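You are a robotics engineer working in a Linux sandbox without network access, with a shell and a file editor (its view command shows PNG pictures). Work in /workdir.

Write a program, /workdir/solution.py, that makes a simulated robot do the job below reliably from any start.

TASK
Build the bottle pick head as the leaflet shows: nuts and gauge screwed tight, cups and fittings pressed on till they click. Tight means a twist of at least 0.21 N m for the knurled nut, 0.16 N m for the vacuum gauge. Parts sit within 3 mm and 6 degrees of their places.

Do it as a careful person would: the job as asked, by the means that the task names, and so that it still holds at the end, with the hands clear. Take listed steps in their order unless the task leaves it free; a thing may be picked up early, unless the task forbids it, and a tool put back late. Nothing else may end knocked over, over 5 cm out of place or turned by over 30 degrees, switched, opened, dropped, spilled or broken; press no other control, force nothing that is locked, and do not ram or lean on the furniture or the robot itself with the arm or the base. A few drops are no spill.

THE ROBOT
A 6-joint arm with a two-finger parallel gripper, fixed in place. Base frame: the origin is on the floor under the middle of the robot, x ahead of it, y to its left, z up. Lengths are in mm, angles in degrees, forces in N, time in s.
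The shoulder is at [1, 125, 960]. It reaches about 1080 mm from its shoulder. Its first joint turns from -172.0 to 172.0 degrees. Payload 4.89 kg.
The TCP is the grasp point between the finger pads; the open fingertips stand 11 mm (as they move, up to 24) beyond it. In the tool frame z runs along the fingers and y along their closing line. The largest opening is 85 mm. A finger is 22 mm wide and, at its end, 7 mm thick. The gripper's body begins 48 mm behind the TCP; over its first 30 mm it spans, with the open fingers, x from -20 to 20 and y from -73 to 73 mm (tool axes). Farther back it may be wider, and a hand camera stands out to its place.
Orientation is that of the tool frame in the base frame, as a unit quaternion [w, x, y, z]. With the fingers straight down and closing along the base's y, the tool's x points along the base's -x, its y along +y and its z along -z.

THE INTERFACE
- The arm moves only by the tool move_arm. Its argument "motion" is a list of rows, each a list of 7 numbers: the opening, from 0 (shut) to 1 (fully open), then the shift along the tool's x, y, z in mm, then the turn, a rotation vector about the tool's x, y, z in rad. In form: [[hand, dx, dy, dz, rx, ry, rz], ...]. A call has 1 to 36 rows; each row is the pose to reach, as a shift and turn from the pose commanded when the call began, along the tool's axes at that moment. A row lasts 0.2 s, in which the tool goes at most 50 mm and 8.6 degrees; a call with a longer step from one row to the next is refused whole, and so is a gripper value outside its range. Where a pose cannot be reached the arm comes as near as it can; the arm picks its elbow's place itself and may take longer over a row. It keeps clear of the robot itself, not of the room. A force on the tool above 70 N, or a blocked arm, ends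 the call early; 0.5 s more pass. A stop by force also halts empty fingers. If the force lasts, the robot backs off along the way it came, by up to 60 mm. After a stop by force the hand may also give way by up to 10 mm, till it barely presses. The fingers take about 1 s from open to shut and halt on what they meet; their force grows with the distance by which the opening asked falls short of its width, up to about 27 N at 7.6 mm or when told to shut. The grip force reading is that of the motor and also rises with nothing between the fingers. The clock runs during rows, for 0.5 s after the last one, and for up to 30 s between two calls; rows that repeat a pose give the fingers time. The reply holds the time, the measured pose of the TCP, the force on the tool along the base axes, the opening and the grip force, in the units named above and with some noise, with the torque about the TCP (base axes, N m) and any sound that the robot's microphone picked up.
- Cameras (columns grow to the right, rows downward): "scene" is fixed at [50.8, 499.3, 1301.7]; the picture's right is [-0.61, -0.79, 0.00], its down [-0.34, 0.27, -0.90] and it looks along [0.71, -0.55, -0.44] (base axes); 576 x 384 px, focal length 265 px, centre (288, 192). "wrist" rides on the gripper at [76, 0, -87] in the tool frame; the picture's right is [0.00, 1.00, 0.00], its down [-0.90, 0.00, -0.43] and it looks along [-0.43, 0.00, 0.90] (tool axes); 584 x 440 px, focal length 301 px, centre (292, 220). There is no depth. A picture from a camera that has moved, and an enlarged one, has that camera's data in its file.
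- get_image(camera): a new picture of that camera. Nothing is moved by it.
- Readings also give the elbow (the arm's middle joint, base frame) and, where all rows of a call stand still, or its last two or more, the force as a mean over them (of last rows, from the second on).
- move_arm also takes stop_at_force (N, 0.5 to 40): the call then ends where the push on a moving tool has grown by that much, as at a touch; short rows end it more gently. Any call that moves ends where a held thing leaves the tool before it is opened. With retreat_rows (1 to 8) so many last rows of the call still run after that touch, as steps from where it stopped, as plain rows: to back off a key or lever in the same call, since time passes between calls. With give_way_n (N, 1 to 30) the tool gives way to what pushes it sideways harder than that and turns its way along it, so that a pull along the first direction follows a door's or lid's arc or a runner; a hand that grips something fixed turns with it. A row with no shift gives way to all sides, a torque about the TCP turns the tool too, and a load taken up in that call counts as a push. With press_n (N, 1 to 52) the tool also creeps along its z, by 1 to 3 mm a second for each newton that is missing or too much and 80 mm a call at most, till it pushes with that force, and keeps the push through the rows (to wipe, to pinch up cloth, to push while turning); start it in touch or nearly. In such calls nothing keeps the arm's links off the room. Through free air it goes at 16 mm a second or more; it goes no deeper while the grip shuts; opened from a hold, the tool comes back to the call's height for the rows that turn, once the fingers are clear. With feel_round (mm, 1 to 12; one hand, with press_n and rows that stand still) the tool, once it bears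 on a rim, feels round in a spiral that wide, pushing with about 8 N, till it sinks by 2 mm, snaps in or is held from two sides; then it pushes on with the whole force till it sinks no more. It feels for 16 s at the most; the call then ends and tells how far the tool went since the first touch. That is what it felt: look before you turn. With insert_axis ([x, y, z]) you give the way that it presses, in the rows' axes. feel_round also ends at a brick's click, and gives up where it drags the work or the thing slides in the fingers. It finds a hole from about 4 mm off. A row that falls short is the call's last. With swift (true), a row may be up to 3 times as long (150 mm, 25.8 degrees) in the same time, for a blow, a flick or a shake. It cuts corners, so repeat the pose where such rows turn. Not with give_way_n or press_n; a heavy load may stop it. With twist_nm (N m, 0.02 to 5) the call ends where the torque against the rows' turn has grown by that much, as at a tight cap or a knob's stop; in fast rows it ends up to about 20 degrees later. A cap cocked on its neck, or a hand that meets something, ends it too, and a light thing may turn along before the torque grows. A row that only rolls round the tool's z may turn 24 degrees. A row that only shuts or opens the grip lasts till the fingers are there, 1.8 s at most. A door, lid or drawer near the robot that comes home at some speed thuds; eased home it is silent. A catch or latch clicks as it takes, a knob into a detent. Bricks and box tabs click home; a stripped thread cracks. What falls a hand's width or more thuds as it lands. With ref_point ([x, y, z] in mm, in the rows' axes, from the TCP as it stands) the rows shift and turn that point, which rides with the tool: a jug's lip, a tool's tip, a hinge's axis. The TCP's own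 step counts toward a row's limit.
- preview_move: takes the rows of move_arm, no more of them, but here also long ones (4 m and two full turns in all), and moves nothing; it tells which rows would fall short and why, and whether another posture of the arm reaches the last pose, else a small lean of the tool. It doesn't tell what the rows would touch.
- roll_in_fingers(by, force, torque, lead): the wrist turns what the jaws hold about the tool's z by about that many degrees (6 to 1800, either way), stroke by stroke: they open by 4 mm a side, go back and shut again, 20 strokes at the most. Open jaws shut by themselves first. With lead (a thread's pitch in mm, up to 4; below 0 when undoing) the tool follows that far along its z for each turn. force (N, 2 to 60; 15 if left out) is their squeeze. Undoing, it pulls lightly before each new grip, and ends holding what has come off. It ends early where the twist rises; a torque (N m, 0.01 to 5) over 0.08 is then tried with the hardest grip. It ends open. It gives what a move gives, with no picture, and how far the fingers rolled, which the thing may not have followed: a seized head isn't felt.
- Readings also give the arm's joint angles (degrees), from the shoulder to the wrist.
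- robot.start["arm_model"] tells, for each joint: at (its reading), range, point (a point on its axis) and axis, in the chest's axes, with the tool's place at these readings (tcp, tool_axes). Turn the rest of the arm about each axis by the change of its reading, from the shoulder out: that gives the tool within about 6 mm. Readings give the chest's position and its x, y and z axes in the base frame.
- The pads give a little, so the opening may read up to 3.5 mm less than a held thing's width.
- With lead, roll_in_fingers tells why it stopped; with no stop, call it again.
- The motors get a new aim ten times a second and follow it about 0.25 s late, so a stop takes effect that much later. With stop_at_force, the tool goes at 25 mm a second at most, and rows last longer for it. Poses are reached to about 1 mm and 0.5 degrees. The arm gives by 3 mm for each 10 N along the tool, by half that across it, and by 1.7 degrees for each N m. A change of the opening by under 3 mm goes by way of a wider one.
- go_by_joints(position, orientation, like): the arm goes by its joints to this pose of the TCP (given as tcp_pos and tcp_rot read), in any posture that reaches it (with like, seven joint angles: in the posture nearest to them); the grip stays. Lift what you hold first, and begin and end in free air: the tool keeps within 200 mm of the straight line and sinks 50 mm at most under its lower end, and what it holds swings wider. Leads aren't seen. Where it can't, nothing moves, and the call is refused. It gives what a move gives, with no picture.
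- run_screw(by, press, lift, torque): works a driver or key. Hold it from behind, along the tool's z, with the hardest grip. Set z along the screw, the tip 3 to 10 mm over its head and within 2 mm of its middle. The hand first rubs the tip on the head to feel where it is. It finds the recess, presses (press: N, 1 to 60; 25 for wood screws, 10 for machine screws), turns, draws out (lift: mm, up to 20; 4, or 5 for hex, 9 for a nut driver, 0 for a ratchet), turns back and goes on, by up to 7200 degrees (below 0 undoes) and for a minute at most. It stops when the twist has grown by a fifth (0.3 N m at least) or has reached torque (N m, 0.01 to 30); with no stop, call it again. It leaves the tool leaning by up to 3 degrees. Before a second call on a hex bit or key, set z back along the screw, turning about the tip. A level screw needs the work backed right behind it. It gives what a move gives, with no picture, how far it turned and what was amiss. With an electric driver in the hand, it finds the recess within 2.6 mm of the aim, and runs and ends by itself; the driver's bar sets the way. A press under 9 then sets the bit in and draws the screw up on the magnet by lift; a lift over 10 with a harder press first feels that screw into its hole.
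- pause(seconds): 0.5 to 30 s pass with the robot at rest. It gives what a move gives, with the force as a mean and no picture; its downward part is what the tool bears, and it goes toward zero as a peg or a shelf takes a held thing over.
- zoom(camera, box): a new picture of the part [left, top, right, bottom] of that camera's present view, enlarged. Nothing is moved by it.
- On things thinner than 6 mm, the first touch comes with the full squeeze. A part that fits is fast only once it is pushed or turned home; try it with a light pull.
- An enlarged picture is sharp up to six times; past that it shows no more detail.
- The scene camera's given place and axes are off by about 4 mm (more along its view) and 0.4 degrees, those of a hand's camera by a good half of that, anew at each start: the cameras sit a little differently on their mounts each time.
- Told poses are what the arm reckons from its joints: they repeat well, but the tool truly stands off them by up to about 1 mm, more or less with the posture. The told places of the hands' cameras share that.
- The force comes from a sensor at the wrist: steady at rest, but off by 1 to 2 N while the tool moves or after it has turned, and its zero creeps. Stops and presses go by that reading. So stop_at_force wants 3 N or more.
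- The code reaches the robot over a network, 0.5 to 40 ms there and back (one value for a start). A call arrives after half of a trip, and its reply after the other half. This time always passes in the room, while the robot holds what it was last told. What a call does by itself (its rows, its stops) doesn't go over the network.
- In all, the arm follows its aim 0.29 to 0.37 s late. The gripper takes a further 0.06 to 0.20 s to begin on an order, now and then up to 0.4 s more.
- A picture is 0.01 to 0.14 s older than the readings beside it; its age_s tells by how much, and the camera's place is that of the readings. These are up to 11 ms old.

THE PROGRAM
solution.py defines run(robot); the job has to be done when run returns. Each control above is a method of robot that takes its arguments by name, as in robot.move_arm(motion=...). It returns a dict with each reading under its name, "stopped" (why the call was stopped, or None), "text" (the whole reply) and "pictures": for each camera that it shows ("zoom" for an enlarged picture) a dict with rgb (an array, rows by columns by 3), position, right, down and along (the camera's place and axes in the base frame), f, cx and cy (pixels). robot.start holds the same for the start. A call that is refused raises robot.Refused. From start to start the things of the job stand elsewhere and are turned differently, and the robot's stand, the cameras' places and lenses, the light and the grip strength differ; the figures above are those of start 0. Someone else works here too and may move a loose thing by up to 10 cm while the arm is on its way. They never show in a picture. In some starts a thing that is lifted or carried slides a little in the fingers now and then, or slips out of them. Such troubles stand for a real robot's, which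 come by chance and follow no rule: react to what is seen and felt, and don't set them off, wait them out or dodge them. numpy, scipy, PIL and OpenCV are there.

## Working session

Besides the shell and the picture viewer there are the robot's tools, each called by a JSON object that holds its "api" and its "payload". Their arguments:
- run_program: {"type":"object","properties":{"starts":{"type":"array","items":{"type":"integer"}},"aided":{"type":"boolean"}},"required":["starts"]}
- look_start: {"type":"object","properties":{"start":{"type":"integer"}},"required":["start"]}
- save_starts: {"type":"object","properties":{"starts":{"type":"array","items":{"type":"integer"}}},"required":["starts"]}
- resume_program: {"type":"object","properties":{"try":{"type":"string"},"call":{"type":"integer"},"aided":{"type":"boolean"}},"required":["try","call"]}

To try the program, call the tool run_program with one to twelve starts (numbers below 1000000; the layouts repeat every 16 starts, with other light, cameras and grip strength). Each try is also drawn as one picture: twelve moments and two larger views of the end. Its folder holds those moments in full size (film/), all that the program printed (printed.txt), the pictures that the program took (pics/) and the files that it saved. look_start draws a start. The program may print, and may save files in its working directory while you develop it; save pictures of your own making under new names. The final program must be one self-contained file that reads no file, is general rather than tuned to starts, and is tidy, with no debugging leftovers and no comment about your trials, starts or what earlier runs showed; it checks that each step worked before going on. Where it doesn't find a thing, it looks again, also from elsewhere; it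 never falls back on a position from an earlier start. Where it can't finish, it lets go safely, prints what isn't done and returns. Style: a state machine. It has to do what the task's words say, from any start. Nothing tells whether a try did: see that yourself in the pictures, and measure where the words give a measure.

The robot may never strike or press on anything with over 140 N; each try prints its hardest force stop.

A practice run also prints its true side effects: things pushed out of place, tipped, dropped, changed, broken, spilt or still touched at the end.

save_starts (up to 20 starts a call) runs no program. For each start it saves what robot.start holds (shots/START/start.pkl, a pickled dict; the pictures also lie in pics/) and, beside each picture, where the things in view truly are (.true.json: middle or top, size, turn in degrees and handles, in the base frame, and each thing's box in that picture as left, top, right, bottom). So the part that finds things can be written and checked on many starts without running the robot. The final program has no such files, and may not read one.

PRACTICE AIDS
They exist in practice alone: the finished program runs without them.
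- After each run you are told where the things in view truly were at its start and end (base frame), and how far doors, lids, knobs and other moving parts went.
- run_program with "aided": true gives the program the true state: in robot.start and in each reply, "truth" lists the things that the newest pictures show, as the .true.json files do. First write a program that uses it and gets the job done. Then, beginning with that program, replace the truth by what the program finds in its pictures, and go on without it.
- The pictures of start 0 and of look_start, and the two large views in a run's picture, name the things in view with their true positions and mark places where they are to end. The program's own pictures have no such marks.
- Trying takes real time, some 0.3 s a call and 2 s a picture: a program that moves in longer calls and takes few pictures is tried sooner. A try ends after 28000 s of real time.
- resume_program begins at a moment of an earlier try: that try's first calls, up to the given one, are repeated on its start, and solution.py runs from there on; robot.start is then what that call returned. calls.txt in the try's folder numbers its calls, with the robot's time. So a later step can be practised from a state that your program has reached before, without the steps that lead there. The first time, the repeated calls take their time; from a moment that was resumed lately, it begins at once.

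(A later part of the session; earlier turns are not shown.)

```bash
cd /workdir && cat src/a_core.py src/b_shapes.py
```

```text
"""Builds the bottle pick head as its leaflet shows.

Lengths are in mm and angles in degrees.  The job is a state machine (class
Job, at the end).  The sections before it hold the geometry, the arm, the
shapes of the things, the vision, the planner and the hand's skills.
"""
import enum
import itertools
from dataclasses import dataclass, field
from functools import cached_property, lru_cache

import cv2
import numpy as np
from scipy.ndimage import gaussian_filter1d, maximum_filter1d
from scipy.optimize import least_squares
from scipy.spatial.transform import Rotation


class Trouble(Exception):
    """A step did not go as planned."""


class Lost(Trouble):
    """A part is not where it should be."""


# ---------------------------------------------------------------- geometry

X, Y, Z = np.eye(3)
DOWN = np.diag([-1.0, 1.0, -1.0])


def vec(*values):
    return np.array(values, float)


def norm(v):
    return np.sqrt(dot(v, v))


def dot(a, b):
    return np.einsum("...i,...i", a, b)


def unit(v):
    return v / np.maximum(norm(v), 1e-9)[..., None]


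def level(v):
    return v * vec(1, 1, 0)


def angle(a, b):
    return np.degrees(np.arccos(np.clip(dot(unit(a), unit(b)), -1, 1)))


def heading(v):
    return np.degrees(np.arctan2(v[1], v[0]))


def direction(yaw, tilt=90.0):
    """Unit vectors that lean from the vertical by tilt toward the heading yaw."""
    yaw, tilt = np.radians(np.broadcast_arrays(yaw, tilt))
    return np.stack([np.sin(tilt) * np.cos(yaw), np.sin(tilt) * np.sin(yaw), np.cos(tilt)], -1)


def circle(count):
    return level(direction(np.arange(count) * 360 / count))


def turn(axis, degrees):
    return cv2.Rodrigues(unit(axis) * np.radians(degrees))[0]


def swing(a, b):
    """The shortest rotation that takes direction a to direction b."""
    normal = np.cross(a, b)
    return turn(normal if norm(normal) > 1e-8 else np.cross(a, vec(0.6, 0.8, 0)), angle(a, b))


def lattice(*ranges):
    return np.stack(np.meshgrid(*ranges, indexing="ij"), -1).astype(float)


@dataclass
class Pose:
    p: np.ndarray
    R: np.ndarray = field(default_factory=lambda: np.eye(3))

    @property
    def axis(self):
        return self.R[:, 2]

    @property
    def inverse(self):
        return Pose(-self.p @ self.R, self.R.T)

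    def __matmul__(self, other):
        return Pose(self.out(other.p), self.R @ other.R)

    def out(self, local):
        return self.p + np.asarray(local, float) @ self.R.T

    def into(self, point):
        return (np.asarray(point, float) - self.p) @ self.R

    def at(self, *local):
        return Pose(self.out(local), self.R)

    def shifted(self, shift):
        return Pose(self.p + shift, self.R)

    def turned(self, rotation, about):
        return Pose(about + rotation @ (self.p - about), rotation @ self.R)

    def rotvec_to(self, other):
        return Rotation.from_matrix(self.R.T @ other.R).as_rotvec()

    def toward(self, other, share):
        return Pose(self.p + share * (other.p - self.p), self.R @ cv2.Rodrigues(share * self.rotvec_to(other))[0])

    def steps_to(self, other, step, turn_step=7.5):
        """Evenly spaced poses after this one, up to and with the other."""
        count = int(max(norm(other.p - self.p) / step, np.degrees(norm(self.rotvec_to(other))) / turn_step)) + 1
        return [self.toward(other, k / count) for k in range(1, count + 1)]


# --------------------------------------------------------------------- arm

UPPER_ARM, FOREARM, SIDE_OFFSET, WRIST_LINK, TOOL_LENGTH = 425.0, 392.0, 134.0, 100.0, 242.2
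FULL_OPENING, LINK_RADIUS = 85.0, 70.0
CAMERA = Pose(vec(76.0, 0, -87.15), turn(Y, -25.486) @ turn(Z, 90))


def fingertip(opening):
    """How far the fingertips stand beyond the TCP."""
    return np.sqrt(57.2 ** 2 - (opening / 2 - 5) ** 2) - 32.6


def tool_axes(yaw, along=-Z):
    """Fingers pointing along a direction, with the camera looking toward the heading yaw."""
    return swing(-Z, along) @ turn(Z, yaw) @ DOWN


class Arm:
    """Moves the tool to poses in the base frame and keeps the last readings.

    Rows count from the commanded pose, which is not told and differs a little
    from the measured one, as the joints stick; aim is the estimate of it.
    """

    def __init__(self, robot):
        self.robot = robot
        model = robot.start["arm_model"]
        self.base = np.add(robot.start["chest position"], model["point"][0])
        self.limits = np.delete(np.array(model["range"], float), 2, 0)
        self.reply = robot.start
        self.bias = np.zeros(3)
        self.aim, self.doubt = self.pose, 1.0
        self.opening = min(self.width, FULL_OPENING)

    @property
    def pose(self):
        w, x, y, z = self.reply["tcp_rot"]
        return Pose(self.bias + self.reply["tcp_pos"], Rotation.from_quat([x, y, z, w]).as_matrix())

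    @property
    def width(self):
        return self.reply["grip_width"]

    def rebase(self, offset):
        """Shifts the readings, so that they agree with the places told for the camera."""
        self.bias, self.aim = self.bias + offset, self.aim.shifted(offset)

    def solve(self, pose):
        """Joint angles for a pose (elbow up), and the chain of points from the elbow to the wrist."""
        x, y, z = pose.R.T
        wrist = pose.p - TOOL_LENGTH * z - self.base
        q1 = np.arctan2(wrist[1], wrist[0]) - np.arcsin(min(1, SIDE_OFFSET / norm(wrist[:2])))
        ahead, left = vec(np.cos(q1), np.sin(q1), 0), vec(-np.sin(q1), np.cos(q1), 0)
        link = unit((z @ ahead) * Z - z[2] * ahead)
        fore = wrist - WRIST_LINK * link
        r, h = fore @ ahead, fore[2]
        q3 = np.arccos(min(1, (r * r + h * h - UPPER_ARM ** 2 - FOREARM ** 2) / (2 * UPPER_ARM * FOREARM)))
        q2 = np.arctan2(r, h) - np.arctan2(FOREARM * np.sin(q3), UPPER_ARM + FOREARM * np.cos(q3))
        q4 = q2 + q3 + np.arctan2(link[2], link @ ahead)
        joints = np.degrees([q1, q2, q3, q4, np.arccos(z @ left), np.arctan2(link @ y, -link @ x)])
        elbow = UPPER_ARM * (np.sin(q2) * ahead + np.cos(q2) * Z)
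        return joints, self.base + np.array([elbow, fore - 127 * left, fore, wrist])

    def links(self, pose):
        """Points along the forearm's end and the wrist."""
        elbow, *chain = self.solve(pose)[1]
        chain = [0.3 * elbow + 0.7 * chain[0], *chain]
        return np.vstack([np.linspace(a, b, 3) for a, b in zip(chain, chain[1:])])

    def reaches(self, pose, spare=12.0):
        joints, chain = self.solve(pose)
        return bool(np.all(joints > self.limits[:, 0] + spare) and np.all(joints < self.limits[:, 1] - spare)
                    and abs(joints[4] - 90) < 80 - spare and norm(level(chain[2] - self.base)) > 200 + 3 * spare)

    def yaw_of(self, pose):
        """The yaw of tool_axes, counted so that the last joint does not pass its ends between two of them."""
        yaw = heading(swing(pose.axis, -Z) @ -pose.R[:, 0])
        joints = self.solve(pose)[0]
        return yaw + 360 * round((joints[0] - joints[5] - yaw) / 360)

    def sweep(self, goal, step):
        """Poses on a straight line to a goal, along which the wrist turns the way that its joints allow."""
        start, yaws = self.aim, (self.yaw_of(self.aim), self.yaw_of(goal))
        turns = np.hypot(yaws[1] - yaws[0], angle(start.axis, goal.axis))
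        count = int(max(norm(goal.p - start.p) / step, turns / 7)) + 1
        return [Pose(start.p + share * (goal.p - start.p),
                     tool_axes(np.interp(share, (0, 1), yaws), start.axis + share * (goal.axis - start.axis)))
                for share in np.arange(1, count + 1) / count]

    def take(self, reply, aim=None):
        """Keeps a reply and weighs the measured pose against the one aimed at."""
        self.reply = reply
        now = self.pose
        if aim is None or reply["stopped"] or norm(aim.p - now.p) > 3 or norm(aim.rotvec_to(now)) > 0.02:
            self.aim, self.doubt = now, 1.0
        else:
            grown = self.doubt + 0.1 + (norm(aim.p - self.aim.p) / 150) ** 2
            self.doubt = grown / (grown + 1)
            self.aim = Pose(aim.toward(now, self.doubt).p, aim.toward(now, 0.4).R)
        return reply

    def follow(self, poses, **options):
        """One row for each pose, in as many calls as that takes; ends early if a call is stopped."""
        for first in range(0, len(poses), 36):
            chunk, aim = poses[first:first + 36], self.aim
            rows = np.array([[self.opening / FULL_OPENING, *aim.into(q.p), *aim.rotvec_to(q)] for q in chunk])
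            reply = self.robot.move_arm(motion=rows.tolist(), **options)
            self.take(reply, None if "press_n" in options else chunk[-1])
            if reply["stopped"] or norm(self.aim.p - chunk[-1].p) > 4 or norm(self.aim.rotvec_to(chunk[-1])) > 0.015:
                break
        return self.reply

    def move(self, *goals, step=40.0, settle=2, **options):
        legs = zip((self.aim,) + goals, goals)
        return self.follow([q for a, b in legs for q in a.steps_to(b, step)] + [goals[-1]] * settle, **options)

    def grip(self, opening):
        self.opening = float(opening)
        return self.follow([self.aim] * 2)


# ------------------------------------------------------------------ solids

LEAST_GAP, ROOMY_GAP = 1.4, 5.0


@dataclass
class Solid:
    """A box, or a cylinder round its third axis."""
    pose: Pose
    half: np.ndarray
    round: bool = False

    def skin(self, spacing):
        """Points all over the surface."""
        ticks = [np.linspace(-1, 1, int(2 * h / spacing) + 2) for h in self.half]
        points = lattice(*ticks).reshape(-1, 3)
        points = points[abs(points).max(1) > 0.999]
        if self.round:
            points[:, :2] = unit(points[:, :2]) * abs(points[:, :2]).max(1, keepdims=True)
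        return self.pose.out(points * self.half)

    @cached_property
    def fine_skin(self):
        return self.skin(5)

    def hit(self, origin, rays):
        """After how many of their lengths some rays from an origin enter the solid, if they do."""
        origin, rays = self.pose.into(origin), rays @ self.pose.R + 1e-9
        middle, half = -origin / rays, self.half / abs(rays)
        if self.round:
            pace = norm(rays[..., :2])[..., None]
            middle[..., :2] = -(rays[..., :2] @ origin[:2, None]) / pace ** 2
            inside = self.half[0] ** 2 - norm((origin + middle * rays)[..., :2])[..., None] ** 2
            half[..., :2] = np.sign(inside) * np.sqrt(abs(inside)) / pace
        enter, leave = (middle - half).max(-1), (middle + half).min(-1)
        return np.where((enter < leave) & (enter > 0), enter, np.inf)


def box(frame, *spans):
    low, high = np.sort(np.array(spans, float)).T
    return Solid(frame.at(*(low + high) / 2), (high - low) / 2)


def post(frame, radius, low, high):
    return Solid(frame.at(0, 0, (low + high) / 2), vec(radius, radius, (high - low) / 2), True)


class Solids:
    """Several solids, packed to give many distances at once."""

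    def __init__(self, solids):
        self.solids = list(solids)
        self.axes = np.array([s.pose.R.T for s in self.solids], np.float32)
        self.offsets = np.array([s.pose.p @ s.pose.R for s in self.solids], np.float32)[..., None]
        self.halves = np.array([s.half for s in self.solids], np.float32)[..., None]
        self.round = np.array([s.round for s in self.solids])

    def distances(self, points, which=slice(None)):
        """Signed distances, one row for each solid."""
        local = abs(self.axes[which] @ np.reshape(points, (-1, 3)).T.astype(np.float32) - self.offsets[which])
        round_ = self.round[which]
        local[round_, 0] = np.sqrt(np.square(local[round_, :2]).sum(1))
        local[round_, 1] = 0
        beyond = local - self.halves[which]
        return np.sqrt(np.square(np.maximum(beyond, 0)).sum(1)) + np.minimum(beyond.max(1), 0)

    def gap(self, points):
        """Signed distance of each point from the nearest solid."""
        flat = np.reshape(points, (-1, 3))
        gaps = [self.distances(flat[first:first + 4000]).min(0) for first in range(0, len(flat) + 1, 4000)]
        return np.concatenate(gaps).reshape(np.shape(points)[:-1])

    def gripper_gap(self, poses, opening):
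        """The gripper's least distance from the solids at some poses; exact between LEAST_GAP and ROOMY_GAP."""
        patches, radii = gripper_patches(opening)
        rough = self.distances([pose.out(patches[:, 0]) for pose in poses]).reshape(-1, len(poses), len(radii))
        close = rough - radii < ROOMY_GAP
        if rough.min() < LEAST_GAP or not close.any():
            return rough.min()
        points = [pose.out(patches[which].reshape(-1, 3)) for pose, which in zip(poses, close.any(0))]
        return self.distances(np.vstack(points), close.any((1, 2))).min()

    def near(self, points, reach):
        far = self.distances(points).min(1)
        return Solids(s for s, d in zip(self.solids, far) if d <= max(reach, far.min()))


@lru_cache(None)
def gripper(opening):
    """The solids of the gripper in the tool frame; the last one is the camera."""
    tool, tip, inner = Pose(np.zeros(3)), fingertip(opening), opening / 2
    solids = []
    for side in (tool, Pose(tool.p, turn(Z, 180))):
        finger = side.at(0, inner, tip)
        solids += [box(finger, (-11, 11), (0, 7.5), (-38, 0)), box(finger, (-7.5, 7.5), (7, 14.5), (-40, -7)),
                   box(finger, (-13.5, 13.5), (2, 22), (-54, -39)), box(finger, (-13.5, 13.5), (16, 32), (-57, -45))]
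        hinge = vec(0, 62 + opening / 17, -69 - opening / 4.25)
        for a, b, half_width in ((vec(0, inner + 26, tip - 51), hinge, 7), (vec(0, 30, -88), hinge, 7),
                                 (vec(0, inner + 8, tip - 46), vec(0, 13, -78), 18)):
            link = side @ Pose((a + b) / 2, swing(Z, a - b))
            solids.append(Solid(link, vec(half_width, 6, norm(a - b) / 2 + 5)))
    return solids + [box(tool, (-20, 20), (-20, 20), (-80, -48)), box(tool, (-32, 32), (-42, 42), (-102, -76)),
                     post(tool, 42, -200, -102), box(tool, (-56, -30), (-13, 13), (-120, -84)),
                     box(tool, (40, 98), (-14, 14), (-117, -82))]


@lru_cache(None)
def gripper_skin(opening, spacing):
    return np.vstack([s.skin(spacing if s.pose.p[2] > -15 else 1.7 * spacing) for s in gripper(opening)])


@lru_cache(None)
def gripper_patches(opening):
    """The gripper's skin cut into small patches, each with its middle point first, and their radii."""
    patches = [gripper_skin(opening, 4)]
    for _ in range(7):
        patches = [half for p in patches for half in np.array_split(p[p[:, np.ptp(p, axis=0).argmax()].argsort()], 2)]
    patches = np.array([np.resize(p[norm(p - p.mean(0)).argsort()], patches[0].shape) for p in patches])
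    return patches, norm(patches - patches[:, :1]).max(1)


# ------------------------------------------------------------------ things

OUTLINE_POINTS = 96


def spread(*arrays):
    """OUTLINE_POINTS evenly chosen rows of each array."""
    return [a[np.linspace(0, len(a) - 1, OUTLINE_POINTS).round().astype(int)] for a in arrays]


@dataclass(eq=False)
class Turned:
    """A kind of part that is round about its axis; its pose is that of its middle, upright as when fitted."""
    name: str
    colour: str
    profile: list     # (radius, height) round the half section
    zone: tuple       # heights between which the pads may hold it
    width: float      # its width there
    rests: tuple      # tilts at which it lies still on a table
    reversible: bool = False
    painted: tuple = (-1, -1)  # the radius and the height beyond which it shows its colour

    @cached_property
    def height(self):
        return max(z for _, z in self.profile)

    @cached_property
    def section(self):
        return np.array(self.profile, float) - [0, self.height / 2]

    @cached_property
    def size(self):
        return norm(self.section).max()

    def solids(self, pose):
        walls = zip(self.section, self.section[1:])
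        return [post(pose, max(a[0], b[0]), a[1], b[1]) for a, b in walls if b[1] > a[1]]

    @cached_property
    def skin(self):
        walls = zip(self.section, self.section[1:])
        rings = np.vstack([np.linspace(a, b, int(norm(b - a) / 7) + 2) for a, b in walls if b[1] > a[1]])
        return np.vstack([r * circle(16) + z * Z for r, z in np.unique(rings, axis=0)])

    def first_hits(self, points, sight, steps):
        """Whether each ray, followed through the steps along sight, meets the part, and where it first does."""
        plan = np.zeros((2000, 500), np.uint8)
        cv2.fillPoly(plan, [np.round(self.section * 20 + [0, 1000]).astype(np.int32)], 1)
        trail = points[:, None] + steps[:, None] * sight
        rows, columns = np.clip(trail[..., 2] * 20 + 1000, 0, 1999), np.clip(norm(trail[..., :2]) * 20, 0, 499)
        inside = cv2.erode(plan, np.ones((5, 5)))[rows.astype(int), columns.astype(int)] > 0
        return inside.any(1), trail[np.arange(len(points)), inside.argmax(1)]

    @lru_cache(None)
    def aspect(self, slope):
        """Edges as seen from an angle to the axis: points, directions, and points inside and outside."""
        sight, points, tangents = direction(0, np.clip(slope, 1, 179)), [], []
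        for a, b in zip(self.section, np.roll(self.section, -1, 0)):
            spokes, normal = circle(int(7 * a[0]) + 1), unit(b - a)[::-1] * [1, -1]
            if a[0] > 0:
                points.append(a[0] * spokes + a[1] * Z)
                tangents.append(np.cross(Z, spokes))
            if normal[0] * sight[0] > abs(normal[1] * sight[2]):
                yaw = np.degrees(np.arccos(-normal[1] * sight[2] / (normal[0] * sight[0])))
                for spoke in direction([yaw, -yaw]):
                    points.append(np.linspace(a, b, int(1.6 * norm(b - a)) + 2)[1:-1] @ [spoke, Z])
                    tangents.append(np.tile(unit(b - a) @ [spoke, Z], (len(points[-1]), 1)))
        points, tangents = np.vstack(points), np.vstack(tangents)
        shown = ~self.first_hits(points, sight, np.arange(0.5, 60, 0.5))[0]
        points, tangents = points[shown], tangents[shown]
        beside = np.vstack(points + vec(1.3, -1.3)[:, None, None] * unit(np.cross(tangents, sight)))
        met, hits = self.first_hits(beside, sight, np.arange(60, -60, -0.5))
        painted = met & (norm(hits[:, :2]) > self.painted[0]) & (hits[:, 2] + self.height / 2 > self.painted[1])
        return np.array(spread(points, tangents, beside[painted if painted.any() else met], beside[~met]), np.float32)

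    def outline(self, places, axes, stride):
        """For poses in a camera's frame, the aspects in that camera's axes."""
        axis, sight = axes[:, :, 2], unit(-places)
        side = unit(np.cross(axis, sight + 1e-5))
        slopes, index = np.unique(np.round(angle(axis, sight) / 6).astype(int) * 6, return_inverse=True)
        aspects = np.array([self.aspect(slope)[:, ::stride] for slope in slopes.tolist()])
        return aspects[index] @ np.stack([np.cross(side, axis), side, axis], 1).astype(np.float32)[:, None]


@dataclass(eq=False)
class Plate:
    """A kind of flat thing; its pose is that of its middle, with the second axis along its length."""
    name: str
    colour: str
    half: np.ndarray
    holes: list = ()   # (u, v, radius)
    pins: list = ()    # (u, v, radius, height)
    rests: tuple = (0,)
    reversible: bool = True

    @cached_property
    def height(self):
        return 2 * self.half[2]

    @cached_property
    def width(self):
        return 2 * self.half[0]

    @cached_property
    def size(self):
        return norm(self.half)

    def solids(self, pose):
        return [Solid(pose, self.half)] + [post(pose.at(u, v, self.half[2]), r, 0, h) for u, v, r, h in self.pins]

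    @cached_property
    def skin(self):
        return Solid(Pose(np.zeros(3)), self.half).skin(10)

    @cached_property
    def aspect(self):
        corners = self.half * [[1, 1, 1], [-1, 1, 1], [-1, -1, 1], [1, -1, 1]]
        sides = list(zip(corners, np.roll(corners, -1, 0)))
        points = [np.linspace(a, b, int(2 * norm(b - a) ** 0.5))[1:-1] for a, b in sides]
        tangents = [np.tile(unit(line[1] - line[0]), (len(line), 1)) for line in points]
        rim, inward = np.vstack(points), np.cross(Z, np.vstack(tangents))
        points += [vec(u, v, self.half[2]) + r * circle(12) for u, v, r in self.holes]
        tangents += [np.cross(Z, circle(12))] * len(self.holes)
        return np.array(spread(np.vstack(points), np.vstack(tangents), rim + 4 * inward, rim - 14 * inward), np.float32)

    def outline(self, places, axes, stride):
        return self.aspect[:, ::stride] @ axes.transpose(0, 2, 1).astype(np.float32)[:, None]


@dataclass(eq=False)
class Thing:
    kind: object
    pose: Pose
    score: float = 0.0

    @cached_property
    def solids(self):
        return self.kind.solids(self.pose)

    @property
    def skin(self):
        return self.pose.out(self.kind.skin)

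    @property
    def tilt(self):
        tilt = angle(self.pose.axis, Z)
        return min(tilt, 180 - tilt) if self.kind.reversible else tilt


# The manifold's frame has its origin at the gauge port; u points to the row of seats and v to the blue port.
STEM_PLACES, STUD_PLACES, ROW, TABLE = (78, 26, -26, -78), (140, -140), 50, -52
PORT_SPACING, RING_RADIUS, RING_HEIGHT = 170, 13.9, 0.4

SLEEVE = Turned("spacer sleeve", "dark", [(4.5, 0), (10, 0), (10, 28), (4.5, 28)],
                zone=(0, 28), width=20, rests=(0, 90), reversible=True)
SPRING = Turned("coil spring", "gold", [(6.1, 0), (7.4, 0), (7.4, 23), (6.1, 23)],
                zone=(0, 23), width=15.8, rests=(0, 90), reversible=True)
STEM = Turned("cup stem", "steel",
              [(0, 0), (3.5, 0), (4.75, 1.5), (4.75, 43.5), (9, 43.5), (9, 50), (6, 50), (6, 81.5), (5, 84),
               (3.8, 84), (3.8, 90), (2.3, 92), (0, 92)],
              zone=(50, 81.5), width=12, rests=(90,))
NUT = Turned("knurled nut", "dark", [(4.2, 0), (8, 0), (8, 4), (13.8, 4), (13.8, 14), (4.2, 14)],
             zone=(4, 14), width=27.5, rests=(0, 90, 180))
CUP = Turned("suction cup", "red",
             [(4, 0), (7.4, 0), (7.4, 10), (16, 13.6), (16, 15), (11, 18.2), (16, 21.1), (16, 22.6), (11, 25),
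              (17, 29.5), (2.9, 25.4)],
             zone=(13.6, 29.5), width=33, rests=(0, 58, 88, 180))
RED_FITTING, BLUE_FITTING = (
    Turned(colour + " air fitting", colour,
           [(0, 0), (3.3, 0), (4.75, 1.5), (4.75, 11), (9, 11), (9, 16.5), (8.4, 16.5), (8.4, 36), (2.9, 36),
            (2.9, 20), (0, 20)],
           zone=(16.5, 36), width=17, rests=(0, 90, 180), painted=(-1, 17)) for colour in ("red", "blue"))
GAUGE = Turned("vacuum gauge", "dark",
               [(0, 0), (3.3, 0), (4.75, 1.5), (4.75, 8), (8, 8), (8, 21), (17, 21), (20, 23), (20, 38), (18, 38),
                (0, 38)],
               zone=(23, 38), width=40, rests=(0, 54, 90, 180), painted=(17.8, -1))
PARTS = (SLEEVE, SPRING, STEM, NUT, CUP, RED_FITTING, BLUE_FITTING, GAUGE)

BAR = Plate("keeper bar", "blue", vec(14, 160, 4),
            [(0, v, 6.5) for v in STEM_PLACES] + [(0, v, 4.5) for v in STUD_PLACES])
STEM_BOARD = Plate("stem board", "white", vec(85, 105, 9), [(60, v, 5.2) for v in STEM_PLACES],
                   [(u, v, 4.2, 9) for u in (-60, 0) for v in STEM_PLACES])
CUP_BOARD = Plate("cup board", "white", vec(88, 100, 9), [(u, 70, 5.2) for u in (-60, 0, 60)],
                  [(u, v, 3.5, 9) for u in (-35, 35) for v in (0, -66)])


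def manifold_solids(frame):
    return ([box(frame, (-22, 75), (-165, 165), (-30, 0)), box(frame, (-33, 90), (-90, 90), (TABLE, TABLE + 8)),
             post(frame.at(28, 0, 0), 45, TABLE, -30)]
            + [post(frame.at(u, v, 0), 8, TABLE, TABLE + 15) for u in (-17, 75) for v in (-75, 75)]
            + [post(frame.at(ROW, v, 0), 4, 0, 48) for v in STUD_PLACES])


def rest_solids(bar):
    """The wooden rest, from the pose of the bar that lies on it."""
    return [box(bar.at(0, v, 0), (-24, 24), (-5, 5), (-16, -4)) for v in (-110, 110)] + [
        box(bar, (-5, 5), (-105, 105), (-16, -12))]


def leaflet_solids(foot):
    """The leaning leaflet and its prop, from the middle of its lower edge."""
    return [box(foot @ Pose(np.zeros(3), turn(Y, 34)), (-3, 25), (-218, 218), (0, 330)),
            box(foot, (20, 200), (-218, 218), (0, 30))]
```

```bash
cd /workdir && cat src/c_vision.py src/d_bench.py
```

```text
# ---------------------------------------------------------------- pictures

EDGE_DIRECTIONS = 8


def sample(image, pixels):
    """Image values at a two-dimensional array of pixel positions."""
    pixels = np.clip(pixels, -9999, 9999).astype(np.float32)
    return cv2.remap(image, pixels[..., 0], pixels[..., 1], cv2.INTER_LINEAR, borderMode=cv2.BORDER_REPLICATE)


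def blurred(image, sigma):
    return cv2.GaussianBlur(image.astype(np.float32), (0, 0), sigma)


def ramp(value, low, high):
    return np.clip((value - low) / (high - low), 0, 1)


def disc(radius):
    return cv2.getStructuringElement(cv2.MORPH_ELLIPSE, (2 * int(radius) + 1,) * 2)


class Edges:
    """The sharp edge points of an image, and the nearest of them for each pixel and direction."""

    def __init__(self, image):
        smooth = blurred(image, 1.0)
        gx, gy = (np.atleast_3d(cv2.Sobel(smooth, -1, *order, scale=0.125)) for order in ((1, 0), (0, 1)))
        xx, yy, xy = dot(gx, gx), dot(gy, gy), dot(gx, gy)
        slant, size = np.arctan2(2 * xy, xx - yy) / 2, np.sqrt((xx + yy + np.hypot(xx - yy, 2 * xy)) / 2)
        noise = max(np.percentile(size[::4, ::4], 35), 0.3)
        pixels = lattice(*map(np.arange, size.shape))[..., ::-1].astype(np.float32)
        normal = np.stack([np.cos(slant), np.sin(slant)], -1)
        far_before, before, after, far_after = (sample(size, pixels + k * normal) for k in (-3.5, -1, 1, 3.5))
        rise = size - np.minimum(far_before, far_after)
        keep = (size > before) & (size >= after) & (rise > 2.2 * noise) & (rise > 0.4 * size)
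        shift = (before - after)[keep] / (before + after - 2 * size)[keep] / 2
        self.points = np.vstack([[-999, -999], pixels[keep] + shift[:, None] * normal[keep]]).astype(np.float32)
        self.strength = np.append(0, ramp(rise[keep] / noise, 1, 6)).astype(np.float32)
        tables = []
        for k in range(EDGE_DIRECTIONS):
            chosen = abs(np.cos(slant[keep] - k * np.pi / EDGE_DIRECTIONS)) < 0.36
            plain = np.ones(size.shape, np.uint8)
            plain[keep] = ~chosen
            labels = cv2.distanceTransformWithLabels(plain, cv2.DIST_L2, 5, labelType=cv2.DIST_LABEL_PIXEL)[1]
            tables.append(np.append(0, 1 + np.flatnonzero(chosen))[labels[::2, ::2]])
        self.table = np.array(tables, np.min_scalar_type(len(self.points)))

    def nearest(self, directions, pixels):
        column, row = np.moveaxis((pixels / 2 + 0.5).astype(np.int32), -1, 0)
        return self.table.take((directions * self.table.shape[1] + row) * self.table.shape[2] + column, mode="clip")


class View:
    """A picture that the wrist camera took of things at about some distance; screens are solids that hide things."""

    def __init__(self, picture, mount, grey, opening, screens=(), distance=430):
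        self.rgb = np.ascontiguousarray(picture["rgb"], np.uint8)
        self.size = np.array(self.rgb.shape[1::-1])
        self.f, self.centre = picture["f"], vec(picture["cx"], picture["cy"]) - 0.5
        axes = np.stack([picture["right"], picture["down"], picture["along"]], 1)
        self.told = Pose(vec(*picture["position"]), Rotation.from_matrix(axes).as_matrix())
        self.tool = self.told @ CAMERA.inverse
        self.fingers = [Solid(self.tool @ s.pose, s.half) for s in gripper(round(opening))[:-4]]
        self.grey, self.usual_scale = grey, self.f / distance
        self.last_colour, self.found_edges = {}, {}
        self.remount(mount)
        self.screen(screens)

    def screen(self, screens):
        self.screens = [*screens, *self.fingers]
        self.__dict__.pop("depth", None)

    def remount(self, mount):
        self.eye = self.told @ Pose(mount[:3], cv2.Rodrigues(np.radians(mount[3:]))[0])

    def pixels(self, local):
        return self.centre.astype(local.dtype) + self.f * local[..., :2] / np.maximum(local[..., 2:], 1)

    def project(self, points):
        return self.pixels(self.eye.into(points))

    def scale(self, point):
        """Pixels per mm at a point."""
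        return self.f / max(self.eye.into(point)[2], 1.0)

    def inside(self, pixels, margin=0):
        middle = (self.size - 1) / 2
        u, v = (abs(pixels[..., k] - float(middle[k])) <= middle[k] - margin for k in (0, 1))
        return u & v

    @cached_property
    def depth(self):
        """For each pixel, the depth of the nearest screen."""
        width, height = self.size
        flat = (lattice(np.arange(0.5, height, 2), np.arange(0.5, width, 2))[..., ::-1] - self.centre) / self.f
        rays = np.dstack([flat, np.ones(flat.shape[:2])]).astype(np.float32)
        depth = np.full(flat.shape[:2], 9999, np.float32)
        for solid in self.screens:
            corners = np.clip(self.project(solid.skin(9999)), 0, self.size).astype(int) // 2
            (left, top), (right, bottom) = corners.min(0), corners.max(0) + 1
            patch = np.s_[top:bottom, left:right]
            depth[patch] = np.minimum(depth[patch], solid.hit(self.eye.p, rays[patch] @ self.eye.R.T))
        return cv2.resize(depth, (width, height), interpolation=cv2.INTER_NEAREST).ravel()

    def locate(self, local):
        """For points in the camera's frame: their pixels, the indexes of these, and whether they are in sight."""
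        pixels = self.pixels(local)
        inside = self.inside(pixels, 2)
        whole = (pixels + 0.5).astype(np.int32)
        index = (whole[..., 1] * self.size[0] + whole[..., 0]) * inside
        return pixels, index, inside & (local[..., 2] < self.depth[index] + 3.5)

    def colour(self, name):
        """How much each pixel has a colour, from 0 to 1, taking the table as grey."""
        if name not in self.last_colour:
            r, g, b = cv2.split((blurred(self.rgb, 0.8) + 4) / (self.grey + 4).astype(np.float32))
            warm, yellow = (r - g) / (r + g), (g - b) / (g + b)
            share = {
                "red": lambda: ramp(warm, 0.18, 0.3),
                "blue": lambda: ramp((b - r) / (b + r), 0.1, 0.25),
                "dark": lambda: ramp(np.maximum(r, b), 0.75, 0.45),
                "white": lambda: ramp(g, 1.15, 1.4) * ramp(abs(warm) + abs(yellow), 0.3, 0.2),
                "steel": lambda: ramp(abs(warm) + abs(yellow), 0.3, 0.2),
                "gold": lambda: cv2.morphologyEx(ramp(np.minimum(yellow, 2.2 * (yellow - warm)), 0.1, 0.3),
                                                 cv2.MORPH_CLOSE, disc(3.5 * self.usual_scale)),
            }[name]()
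            self.last_colour = {name: share}
        return self.last_colour[name]

    def edges(self, colour):
        """The picture's edges; where a spring's turns are told apart, its closed outline is added."""
        closed = colour == "gold" and self.usual_scale > 2.5
        if closed not in self.found_edges:
            self.found_edges[closed] = Edges(np.dstack([self.rgb, 150 * self.colour(colour)]) if closed else self.rgb)
        return self.found_edges[closed]


# ---------------------------------------------------------- finding things

class Fit:
    """Poses of one kind of thing, compared with its outline in some views, all at once."""

    def __init__(self, kind, views, places, axes):
        self.kind, self.views = kind, views
        self.places, self.axes = np.array(places, float), np.array(axes, float)
        self.moved = np.zeros((len(self.places), 6))

    def matches(self, stride):
        """For each view, the poses in it, their outlines and how far the picture's edges are from these."""
        for view in self.views:
            local = view.eye.into(self.places).astype(np.float32)
            shown = np.flatnonzero(view.inside(view.pixels(local), -0.5 * self.kind.size * view.usual_scale))
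            for first in range(0, len(shown), 1000):
                which = shown[first:first + 1000]
                outline = self.kind.outline(local[which], view.eye.R.T @ self.axes[which], stride)
                points, tangents = outline[:, 0] + local[which, None], outline[:, 1]
                pixels, _, seen = view.locate(points)
                normals = np.cross(points, tangents)
                slant = np.arctan2(normals[..., 0], -normals[..., 1]) * (EDGE_DIRECTIONS / np.pi)
                edges = view.edges(self.kind.colour)
                nearest = edges.nearest(np.rint(slant).astype(np.int32) % EDGE_DIRECTIONS, pixels)
                gap, normals, mm = edges.points[nearest] - pixels, unit(normals), points[..., 2] / view.f
                off = dot(gap, normals[..., :2]) * mm
                far = np.maximum(abs(off), (norm(gap) - 1.4) * mm)
                yield view, which, outline, normals, off, far, seen, edges.strength[nearest]

    def scores(self, tolerance, stride=1):
        """For each pose, the share of its outline that lies on edges on all sides, weighed by its colour."""
        sides, tints = np.zeros((len(self.places), 2, 4)), np.zeros((3, len(self.places)))
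        across = circle(8)[:4] @ swing(-Z, sum(view.eye.axis for view in self.views)).T
        for view, which, outline, normals, _, far, seen, strength in self.matches(stride):
            facing = np.square(np.square(normals @ (across @ view.eye.R).T.astype(np.float32)))
            matched = seen * strength * np.exp(-0.5 * (far / tolerance) ** 2)
            sides[which] += np.stack([matched, 0.1 + 0.9 * seen], 1) @ facing / seen.shape[1]
            _, index, clear = view.locate(outline[:, 2:] + view.eye.into(self.places[which, None, None]))
            colour = view.colour(self.kind.colour).ravel()[index] * clear
            tints[:, which] += np.mean([colour[:, 0], colour[:, 1], clear[:, 0]], 2)
        shares, (inner, outer, clear) = sides[:, 0] / (sides[:, 1] + 0.07), tints
        colour = (inner - (0.4 * outer if self.kind.colour != "steel" else 0)) / (clear + 0.01)
        return (shares.min(1) + shares.mean(1)) / 2 * (0.25 + 0.75 * ramp(colour, 0, 0.6))

    def keep(self, which):
        self.places, self.axes, self.moved = self.places[which], self.axes[which], self.moved[which]

    def keep_best(self, count, tolerance, stride, each):
        """Keeps the best poses, but only so many in each small square of the table."""
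        order = np.argsort(-self.scores(tolerance, stride))
        squares = np.floor(self.places[order, :2] / 12) @ [1, 1000]
        grouped = np.argsort(squares, kind="stable")
        rank = np.arange(len(order)) - np.searchsorted(squares[grouped], squares[grouped])
        self.keep(order[np.sort(grouped[rank < each])[:count]])

    def refine(self, tolerances, freedom, frame=np.eye(3), stride=1):
        """Draws the poses onto the edges; freedom is how far they may shift and turn along a frame's axes."""
        turned = np.kron(np.eye(2), frame)
        stiffness = turned @ np.diag(np.r_[freedom[:3], np.radians(freedom[3:])] ** -2.0) @ turned.T
        for tolerance in tolerances:
            system, pull = np.tile(stiffness, (len(self.places), 1, 1)), -self.moved @ stiffness
            for view, which, outline, normals, off, far, seen, strength in self.matches(stride):
                slopes = np.dstack([normals @ view.eye.R.T, np.cross(outline[:, 0], normals) @ view.eye.R.T])
                weight = 0.2 * stride * seen * strength / (tolerance + far ** 2 / tolerance) ** 2
                weighted = (slopes * weight[..., None]).transpose(0, 2, 1)
                system[which] += weighted @ slopes
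                pull[which] += (weighted @ off[..., None])[..., 0]
            step = np.linalg.solve(system, pull[..., None])[..., 0]
            self.moved += step
            self.places += step[:, :3]
            self.axes = Rotation.from_rotvec(step[:, 3:]).as_matrix() @ self.axes

    def things(self, tolerance):
        found = [Thing(self.kind, Pose(p, R), s) for p, R, s in zip(self.places, self.axes, self.scores(tolerance))]
        return sorted(found, key=lambda thing: -thing.score)


def likely_places(kind, views, places):
    """Those places round which most views show edges of all directions, and the kind's colour."""
    votes, reach = np.zeros(len(places)), min(kind.size, 0.75 * kind.width + 2)
    for view in views:
        pixels, index, seen = view.locate(view.eye.into(places))
        if seen.any():
            edges, radius = view.edges(kind.colour), reach * view.scale(places[seen].mean(0))
            nearest = edges.nearest(np.arange(EDGE_DIRECTIONS)[:, None], pixels[seen])
            ringed = (norm(edges.points[nearest] - pixels[seen]) < radius).sum(0) >= EDGE_DIRECTIONS - 1
            tinted = cv2.blur(view.colour(kind.colour), (int(1.4 * radius),) * 2).ravel()[index[seen]]
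            votes[seen] += np.where(ringed & (tinted > (0.05 if kind is GAUGE else 0.25)), 1, -1)
    places = places[votes > 0]
    return places[np.unique(np.floor(places / min(kind.size / 4.5, 6)), axis=0, return_index=True)[1]]


def resting_axes(kind):
    """Ways in which a part may stand, lie or lean, and how high its middle then is, to within a few mm."""
    axes = []
    for tilt in np.linspace(0, 90, 4) if kind.reversible else np.linspace(0, 180, 15 if kind is STEM else 7):
        count = int((1.1 * kind.size + 3) * np.sin(np.radians(tilt))) + 1
        axes += [turn(Z, yaw) @ turn(Y, tilt) for yaw in np.arange(count) * 360 / count]
    axes = np.array(axes)
    return axes, -(axes[:, 2] @ kind.skin.T).min(1)


def find_parts(kind, views, spots, tolerance, count=250):
    """The best poses of a kind of part that rests on one of the spots."""
    (axes, lifts), fit = resting_axes(kind), Fit(kind, views, np.empty((0, 3)), np.empty((0, 3, 3)))
    layers = (lifts - lifts.min()) // 10
    for alike in (layers == layer for layer in np.unique(layers)):
        middles = likely_places(kind, views, spots + lifts[alike].mean() * Z)
        for some in np.array_split(middles, len(middles) * alike.sum() // 50000 + 1):
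            places = some[:, None] + (lifts[alike] - lifts[alike].mean())[:, None] * Z
            fit = Fit(kind, views, np.vstack([fit.places, *places]), np.vstack([fit.axes] + len(some) * [axes[alike]]))
            fit.keep_best(8 * count, 2.0, 6, 60)
    fit.refine((2.5, 1.8), (4, 4, 2, 15, 15, 15), stride=3)
    fit.keep_best(count, 1.0, 2, 12)
    fit.refine(np.geomspace(1.5, tolerance, 6), (6, 6, 2, 20, 20, 20))
    return fit.things(tolerance)


def overlap(thing, other):
    apart = norm(other.pose.p - thing.pose.p)
    if apart > other.kind.size + thing.kind.size:
        return False
    return apart < 9 or Solids(other.solids).gap(thing.pose.out(0.7 * thing.kind.skin[::3])).min() < -0.5


def distinct(things, taken=()):
    """The best of the things, without those that would share their room with a better one."""
    kept = []
    for thing in sorted(things, key=lambda thing: -thing.score):
        if not any(overlap(thing, other) for other in [*taken, *kept]):
            kept.append(thing)
    return kept


def plan_view(views, points, colour):
    """For a level grid of points, how much they have a colour: from -1 to 1, and 0 where no view shows them."""
    total, count = np.zeros((2,) + points.shape[:2], np.float32)
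    for view in views:
        _, index, seen = view.locate(view.eye.into(points))
        total += seen * (2 * view.colour(colour).ravel()[index] - 1)
        count += seen
    return total / (count + 0.01)


def find_patches(views, frame, colour, half, span, border, yaws=45):
    """Poses of rectangles of a colour in a frame's plane; border gives the width of the plain strips round them."""
    points = frame.out(lattice(np.arange(*span, 3), np.arange(-600, 600, 3), [0])[:, :, 0])
    plan, offsets = plan_view(views, points, colour), lattice(*[np.arange(-240, 241, 3)] * 2)
    found = []
    for yaw in np.arange(-yaws, yaws, 1.5):
        local = offsets @ turn(Z, yaw)[:2, :2]
        inner = np.all(abs(local) < half[:2], -1)
        outer = np.all((-local < half[:2] + border[0]) & (local < half[:2] + border[1]), -1) & ~inner
        inner &= np.any(abs(local) > half[:2] - 20, -1)
        match = cv2.filter2D(plan, -1, (inner / inner.sum() - outer / outer.sum()) / 2, borderType=cv2.BORDER_CONSTANT)
        peaks = (match == cv2.dilate(match, np.ones((25, 25)))) & (match > 0.3)
        found += [(score, Pose(p, frame.R @ turn(Z, yaw))) for score, p in zip(match[peaks], points[peaks])]
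    return [pose for _, pose in sorted(found, key=lambda pair: -pair[0])]


def find_plate(kind, views, frame, top):
    """The best poses of a flat thing whose upper face is at about a height in the manifold's frame."""
    yaws, freedom = (90, (10, 10, 4, 5, 5, 10)) if kind is BAR else (45, (10, 10, 1, 0.1, 0.1, 10))
    faces = find_patches(views, frame.at(0, 0, top), kind.colour, kind.half, (-240, 280), (15, 15), yaws)
    if not faces:
        return []
    fit = Fit(kind, views, [face.p - kind.half[2] * Z for face in faces], [face.R for face in faces])
    fit.refine(np.geomspace(3, 0.5, 7), freedom)
    return fit.things(0.6)[:1]


def find_leaflet(views, frame):
    """The middle of the leaflet's lower edge, as a list of one pose or none."""
    strips = find_patches(views, frame.at(0, 0, TABLE), "white", vec(20, 210), (100, 480), (20, vec(0, 20)))
    return [strip.at(-20, 0, 0) for strip in strips[:1]]


def find_rings(views, centre):
    """The blue and the red ring round the manifold's ports, if both lie at about the height of a point."""
    ticks = np.arange(-450, 450, 1.5)
    points, offsets = centre + lattice(ticks, ticks, [0])[:, :, 0], lattice(*[np.arange(-13, 14) * 1.5] * 2)
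    best, radius = np.zeros((2,) + points.shape[:2]), norm(offsets)
    for view in views:
        (r, _, b), pixels = cv2.split(blurred(view.rgb, 0.7) + 8), view.project(points)
        redness, contrasts = sample((r - b) / (r + b), pixels), []
        for spoke, beside in itertools.product(circle(6), (6, 17.5)):
            on, off = ((unit(offsets) @ spoke[:2] > 0.8) & (abs(radius - middle) < 1.6) for middle in (11.8, beside))
            contrasts.append(cv2.filter2D(redness, -1, on / on.sum() - off / off.sum()))
        best = np.maximum(best, np.array([-np.max(contrasts, 0), np.min(contrasts, 0)]) * view.inside(pixels, 12))
    rings = np.array([points.reshape(-1, 3)[match.argmax()] for match in best])
    spacing, eye = norm(rings[0] - rings[1]), views[0].eye.p
    if best.max((1, 2)).min() > 0.12 and abs(spacing - PORT_SPACING) < 25:
        return eye + (rings - eye) * PORT_SPACING / spacing
    return None


def ring_pixel(view, centre, red):
    """The pixel of the middle of a ring that lies near a point, or None if it isn't clearly seen."""
    r, _, b = cv2.split(blurred(view.rgb, 1.0))
    spokes, radius = circle(72), RING_RADIUS
    design = np.c_[spokes[:, :2], np.ones(len(spokes))]
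    for reach in (9, 2, 0.8):
        radii = np.arange(radius - reach, radius + reach, 0.03)
        values = sample(r - b if red else b - r, view.project(centre + spokes[:, None] * radii[:, None]))
        edge = radii[gaussian_filter1d(values, 6, axis=1, order=1, mode="nearest").argmin(1)]
        fit = least_squares(lambda x: design @ x - edge, [0, 0, radius], loss="soft_l1", f_scale=0.05)
        centre, radius = centre + vec(*fit.x[:2], 0), fit.x[2]
    clear = abs(radius - RING_RADIUS) < 0.8 and np.median(abs(fit.fun)) < 0.15
    return view.project(centre) if clear else None


def adjust(sightings, rings):
    """The camera's offset on its mount and the rings' places that best explain where the rings were seen."""
    def errors(x):
        mount, places = x[:6], x[6:].reshape(2, 3)
        misses = []
        for view, ring, pixel in sightings:
            view.remount(mount)
            misses += list((view.project(places[ring]) - pixel) / view.f * 180)
        return np.r_[misses, mount[:3] * 0.04, mount[3:] * 0.4, np.diff(places[:, 2]), 0.01 * (places - rings).ravel()]

    x = least_squares(errors, np.r_[np.zeros(6), rings.ravel()], loss="soft_l1", f_scale=0.3).x
    return x[:6], x[6:].reshape(2, 3)


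# --------------------------------------------------------------- the bench

@dataclass(eq=False)
class Seat:
    """A place to which a part is lowered."""
    kind: object
    pose: Pose           # of the part when it is let go
    depth: float = 0.0   # how far it sinks after it could first touch
    push: float = 0.0    # the force that sets it
    clicks: bool = False
    thread: tuple = ()   # length, pitch and the twist to tighten it with
    filled: bool = False
    tight: bool = False
    tries: int = 0

    @property
    def done(self):
        return self.filled and (self.tight or not self.thread)

    @property
    def part(self):
        return Thing(self.kind, self.pose.shifted(-Z * self.thread[0]) if self.tight else self.pose)


def leaflet_steps(frame):
    """The seats on the manifold, in the leaflet's order."""
    def seats(kind, u, places, bottom, *how, **more):
        return [Seat(kind, frame.at(u, v, bottom + kind.height / 2), *how, **more) for v in places]

    return (seats(SLEEVE, ROW, STUD_PLACES, 0, 47.5, 5)
            + seats(SPRING, ROW, STEM_PLACES, -3.2, 4, 5)
            + seats(STEM, ROW, STEM_PLACES, -22.5, 44, 5)
            + seats(BAR, ROW, [0], 28, 42, 7)
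            + seats(NUT, ROW, STUD_PLACES, 43, 4.5, 5, thread=(7, 1.25, 0.32))
            + seats(CUP, ROW, STEM_PLACES, 61, 9, 12, clicks=True)
            + seats(RED_FITTING, 0, [-PORT_SPACING / 2], -11, 11, 18, clicks=True)
            + seats(BLUE_FITTING, 0, [PORT_SPACING / 2], -11, 11, 18, clicks=True)
            + seats(GAUGE, 0, [0], -4, 4, 6, thread=(4, 1.0, 0.25)))


class Bench:
    """What is known of the things on the bench."""

    def __init__(self, frame):
        self.frame, self.seats = frame, leaflet_steps(frame)
        self.table = box(frame, (-400, 600), (-900, 900), (TABLE - 200, TABLE))
        self.furniture = {"manifold": manifold_solids(frame)}
        self.loose, self.stem_holes = [], []

    @property
    def fitted(self):
        return [seat.part for seat in self.seats if seat.filled]

    def wanted(self, kind):
        return sum(seat.kind is kind and not seat.filled for seat in self.seats)

    def missing(self, kind):
        return self.wanted(kind) - sum(thing.kind is kind for thing in self.loose)

    def solids(self, without=()):
        """The table, then everything on it but for some things."""
        things = [thing for thing in self.fitted + self.loose
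                  if not any(other.kind is thing.kind and norm(other.pose.p - thing.pose.p) < 9 for other in without)]
        return sum([*self.furniture.values(), *(thing.solids for thing in things)], [self.table])

    def exposed_springs(self):
        """The filled seats of springs that no stem holds in place."""
        springs, stems = ([seat for seat in self.seats if seat.kind is kind] for kind in (SPRING, STEM))
        return [spring for spring, stem in zip(springs, stems) if spring.filled and not stem.filled]

    def spots(self, centre, reach):
        """Points round a place on all the surfaces on which a part may rest."""
        solids, (u, v, _) = Solids(s for s in self.solids() if not s.round), self.frame.into(centre)
        grid = lattice([TABLE, TABLE + 8, TABLE + 19, 0, 36], np.arange(max(u - reach, -230), min(u + reach, 420), 4),
                       np.arange(v - reach, v + reach, 4))
        spots = np.vstack([layer[solids.gap(layer) < 2.5] for layer in self.frame.out(grid[..., [1, 2, 0]])])
        return spots[solids.gap(spots + 7 * Z) > 4]

    def read(self, views, grey):
        """Finds the furniture and the bar in some views; gives the finds of all other parts, the best first."""
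        self.loose, frame = [], self.frame
        for view in views:
            view.grey = grey
            view.screen([self.table, *self.furniture["manifold"][:2]])
        for foot in find_leaflet(views, frame):
            self.furniture["leaflet"] = leaflet_solids(foot)
        boards = [board for kind in (STEM_BOARD, CUP_BOARD) for board in find_plate(kind, views, frame, TABLE + 18)]
        for board in distinct(board for board in boards if board.score > SEEN):
            self.furniture[board.kind.name] = board.solids
            if board.kind is STEM_BOARD:
                self.stem_holes = [Seat(STEM, board.pose.at(u, v, 40.5), 14, 5) for u, v, _ in STEM_BOARD.holes]
        for top in (TABLE + 20, TABLE + 8, TABLE + 32, 8):
            if self.missing(BAR):
                self.loose = [bar for bar in find_plate(BAR, views, frame, top) if bar.score > SURELY_SEEN]
        for bar in self.loose:
            self.furniture.setdefault("rest", rest_solids(bar.pose))
        for view in views:
            view.screen(self.solids())
        stems = [refit(hole.part, views, (1, 1, 1, 2, 2, 2)) for hole in self.stem_holes]
        finds, spots = [stem for stem in stems if stem.score > SEEN], self.spots(frame.p, 660)
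        for kind in PARTS:
            if self.wanted(kind) > sum(find.kind is kind for find in finds):
                found = distinct((find for find in find_parts(kind, views, spots, 0.6) if find.score > 0.18), self.fitted)
                finds += found[:self.wanted(kind) + 3]
        return distinct(finds)

    def terrain(self, margin):
        """A function that gives, for points, the height of the highest thing within a margin round them."""
        def cells(points):
            return tuple(np.clip(self.frame.into(points)[:, :2] / 3 + [200, 300], 0, [399, 599]).astype(int).T)

        skin = np.vstack([solid.fine_skin for solid in self.solids()[1:]])
        heights = np.full((400, 600), self.frame.p[2] + TABLE, np.float32)
        np.maximum.at(heights, cells(skin), skin[:, 2].astype(np.float32))
        heights = cv2.dilate(heights, disc(margin / 3 + 1))
        return lambda points: heights[cells(points)]
```

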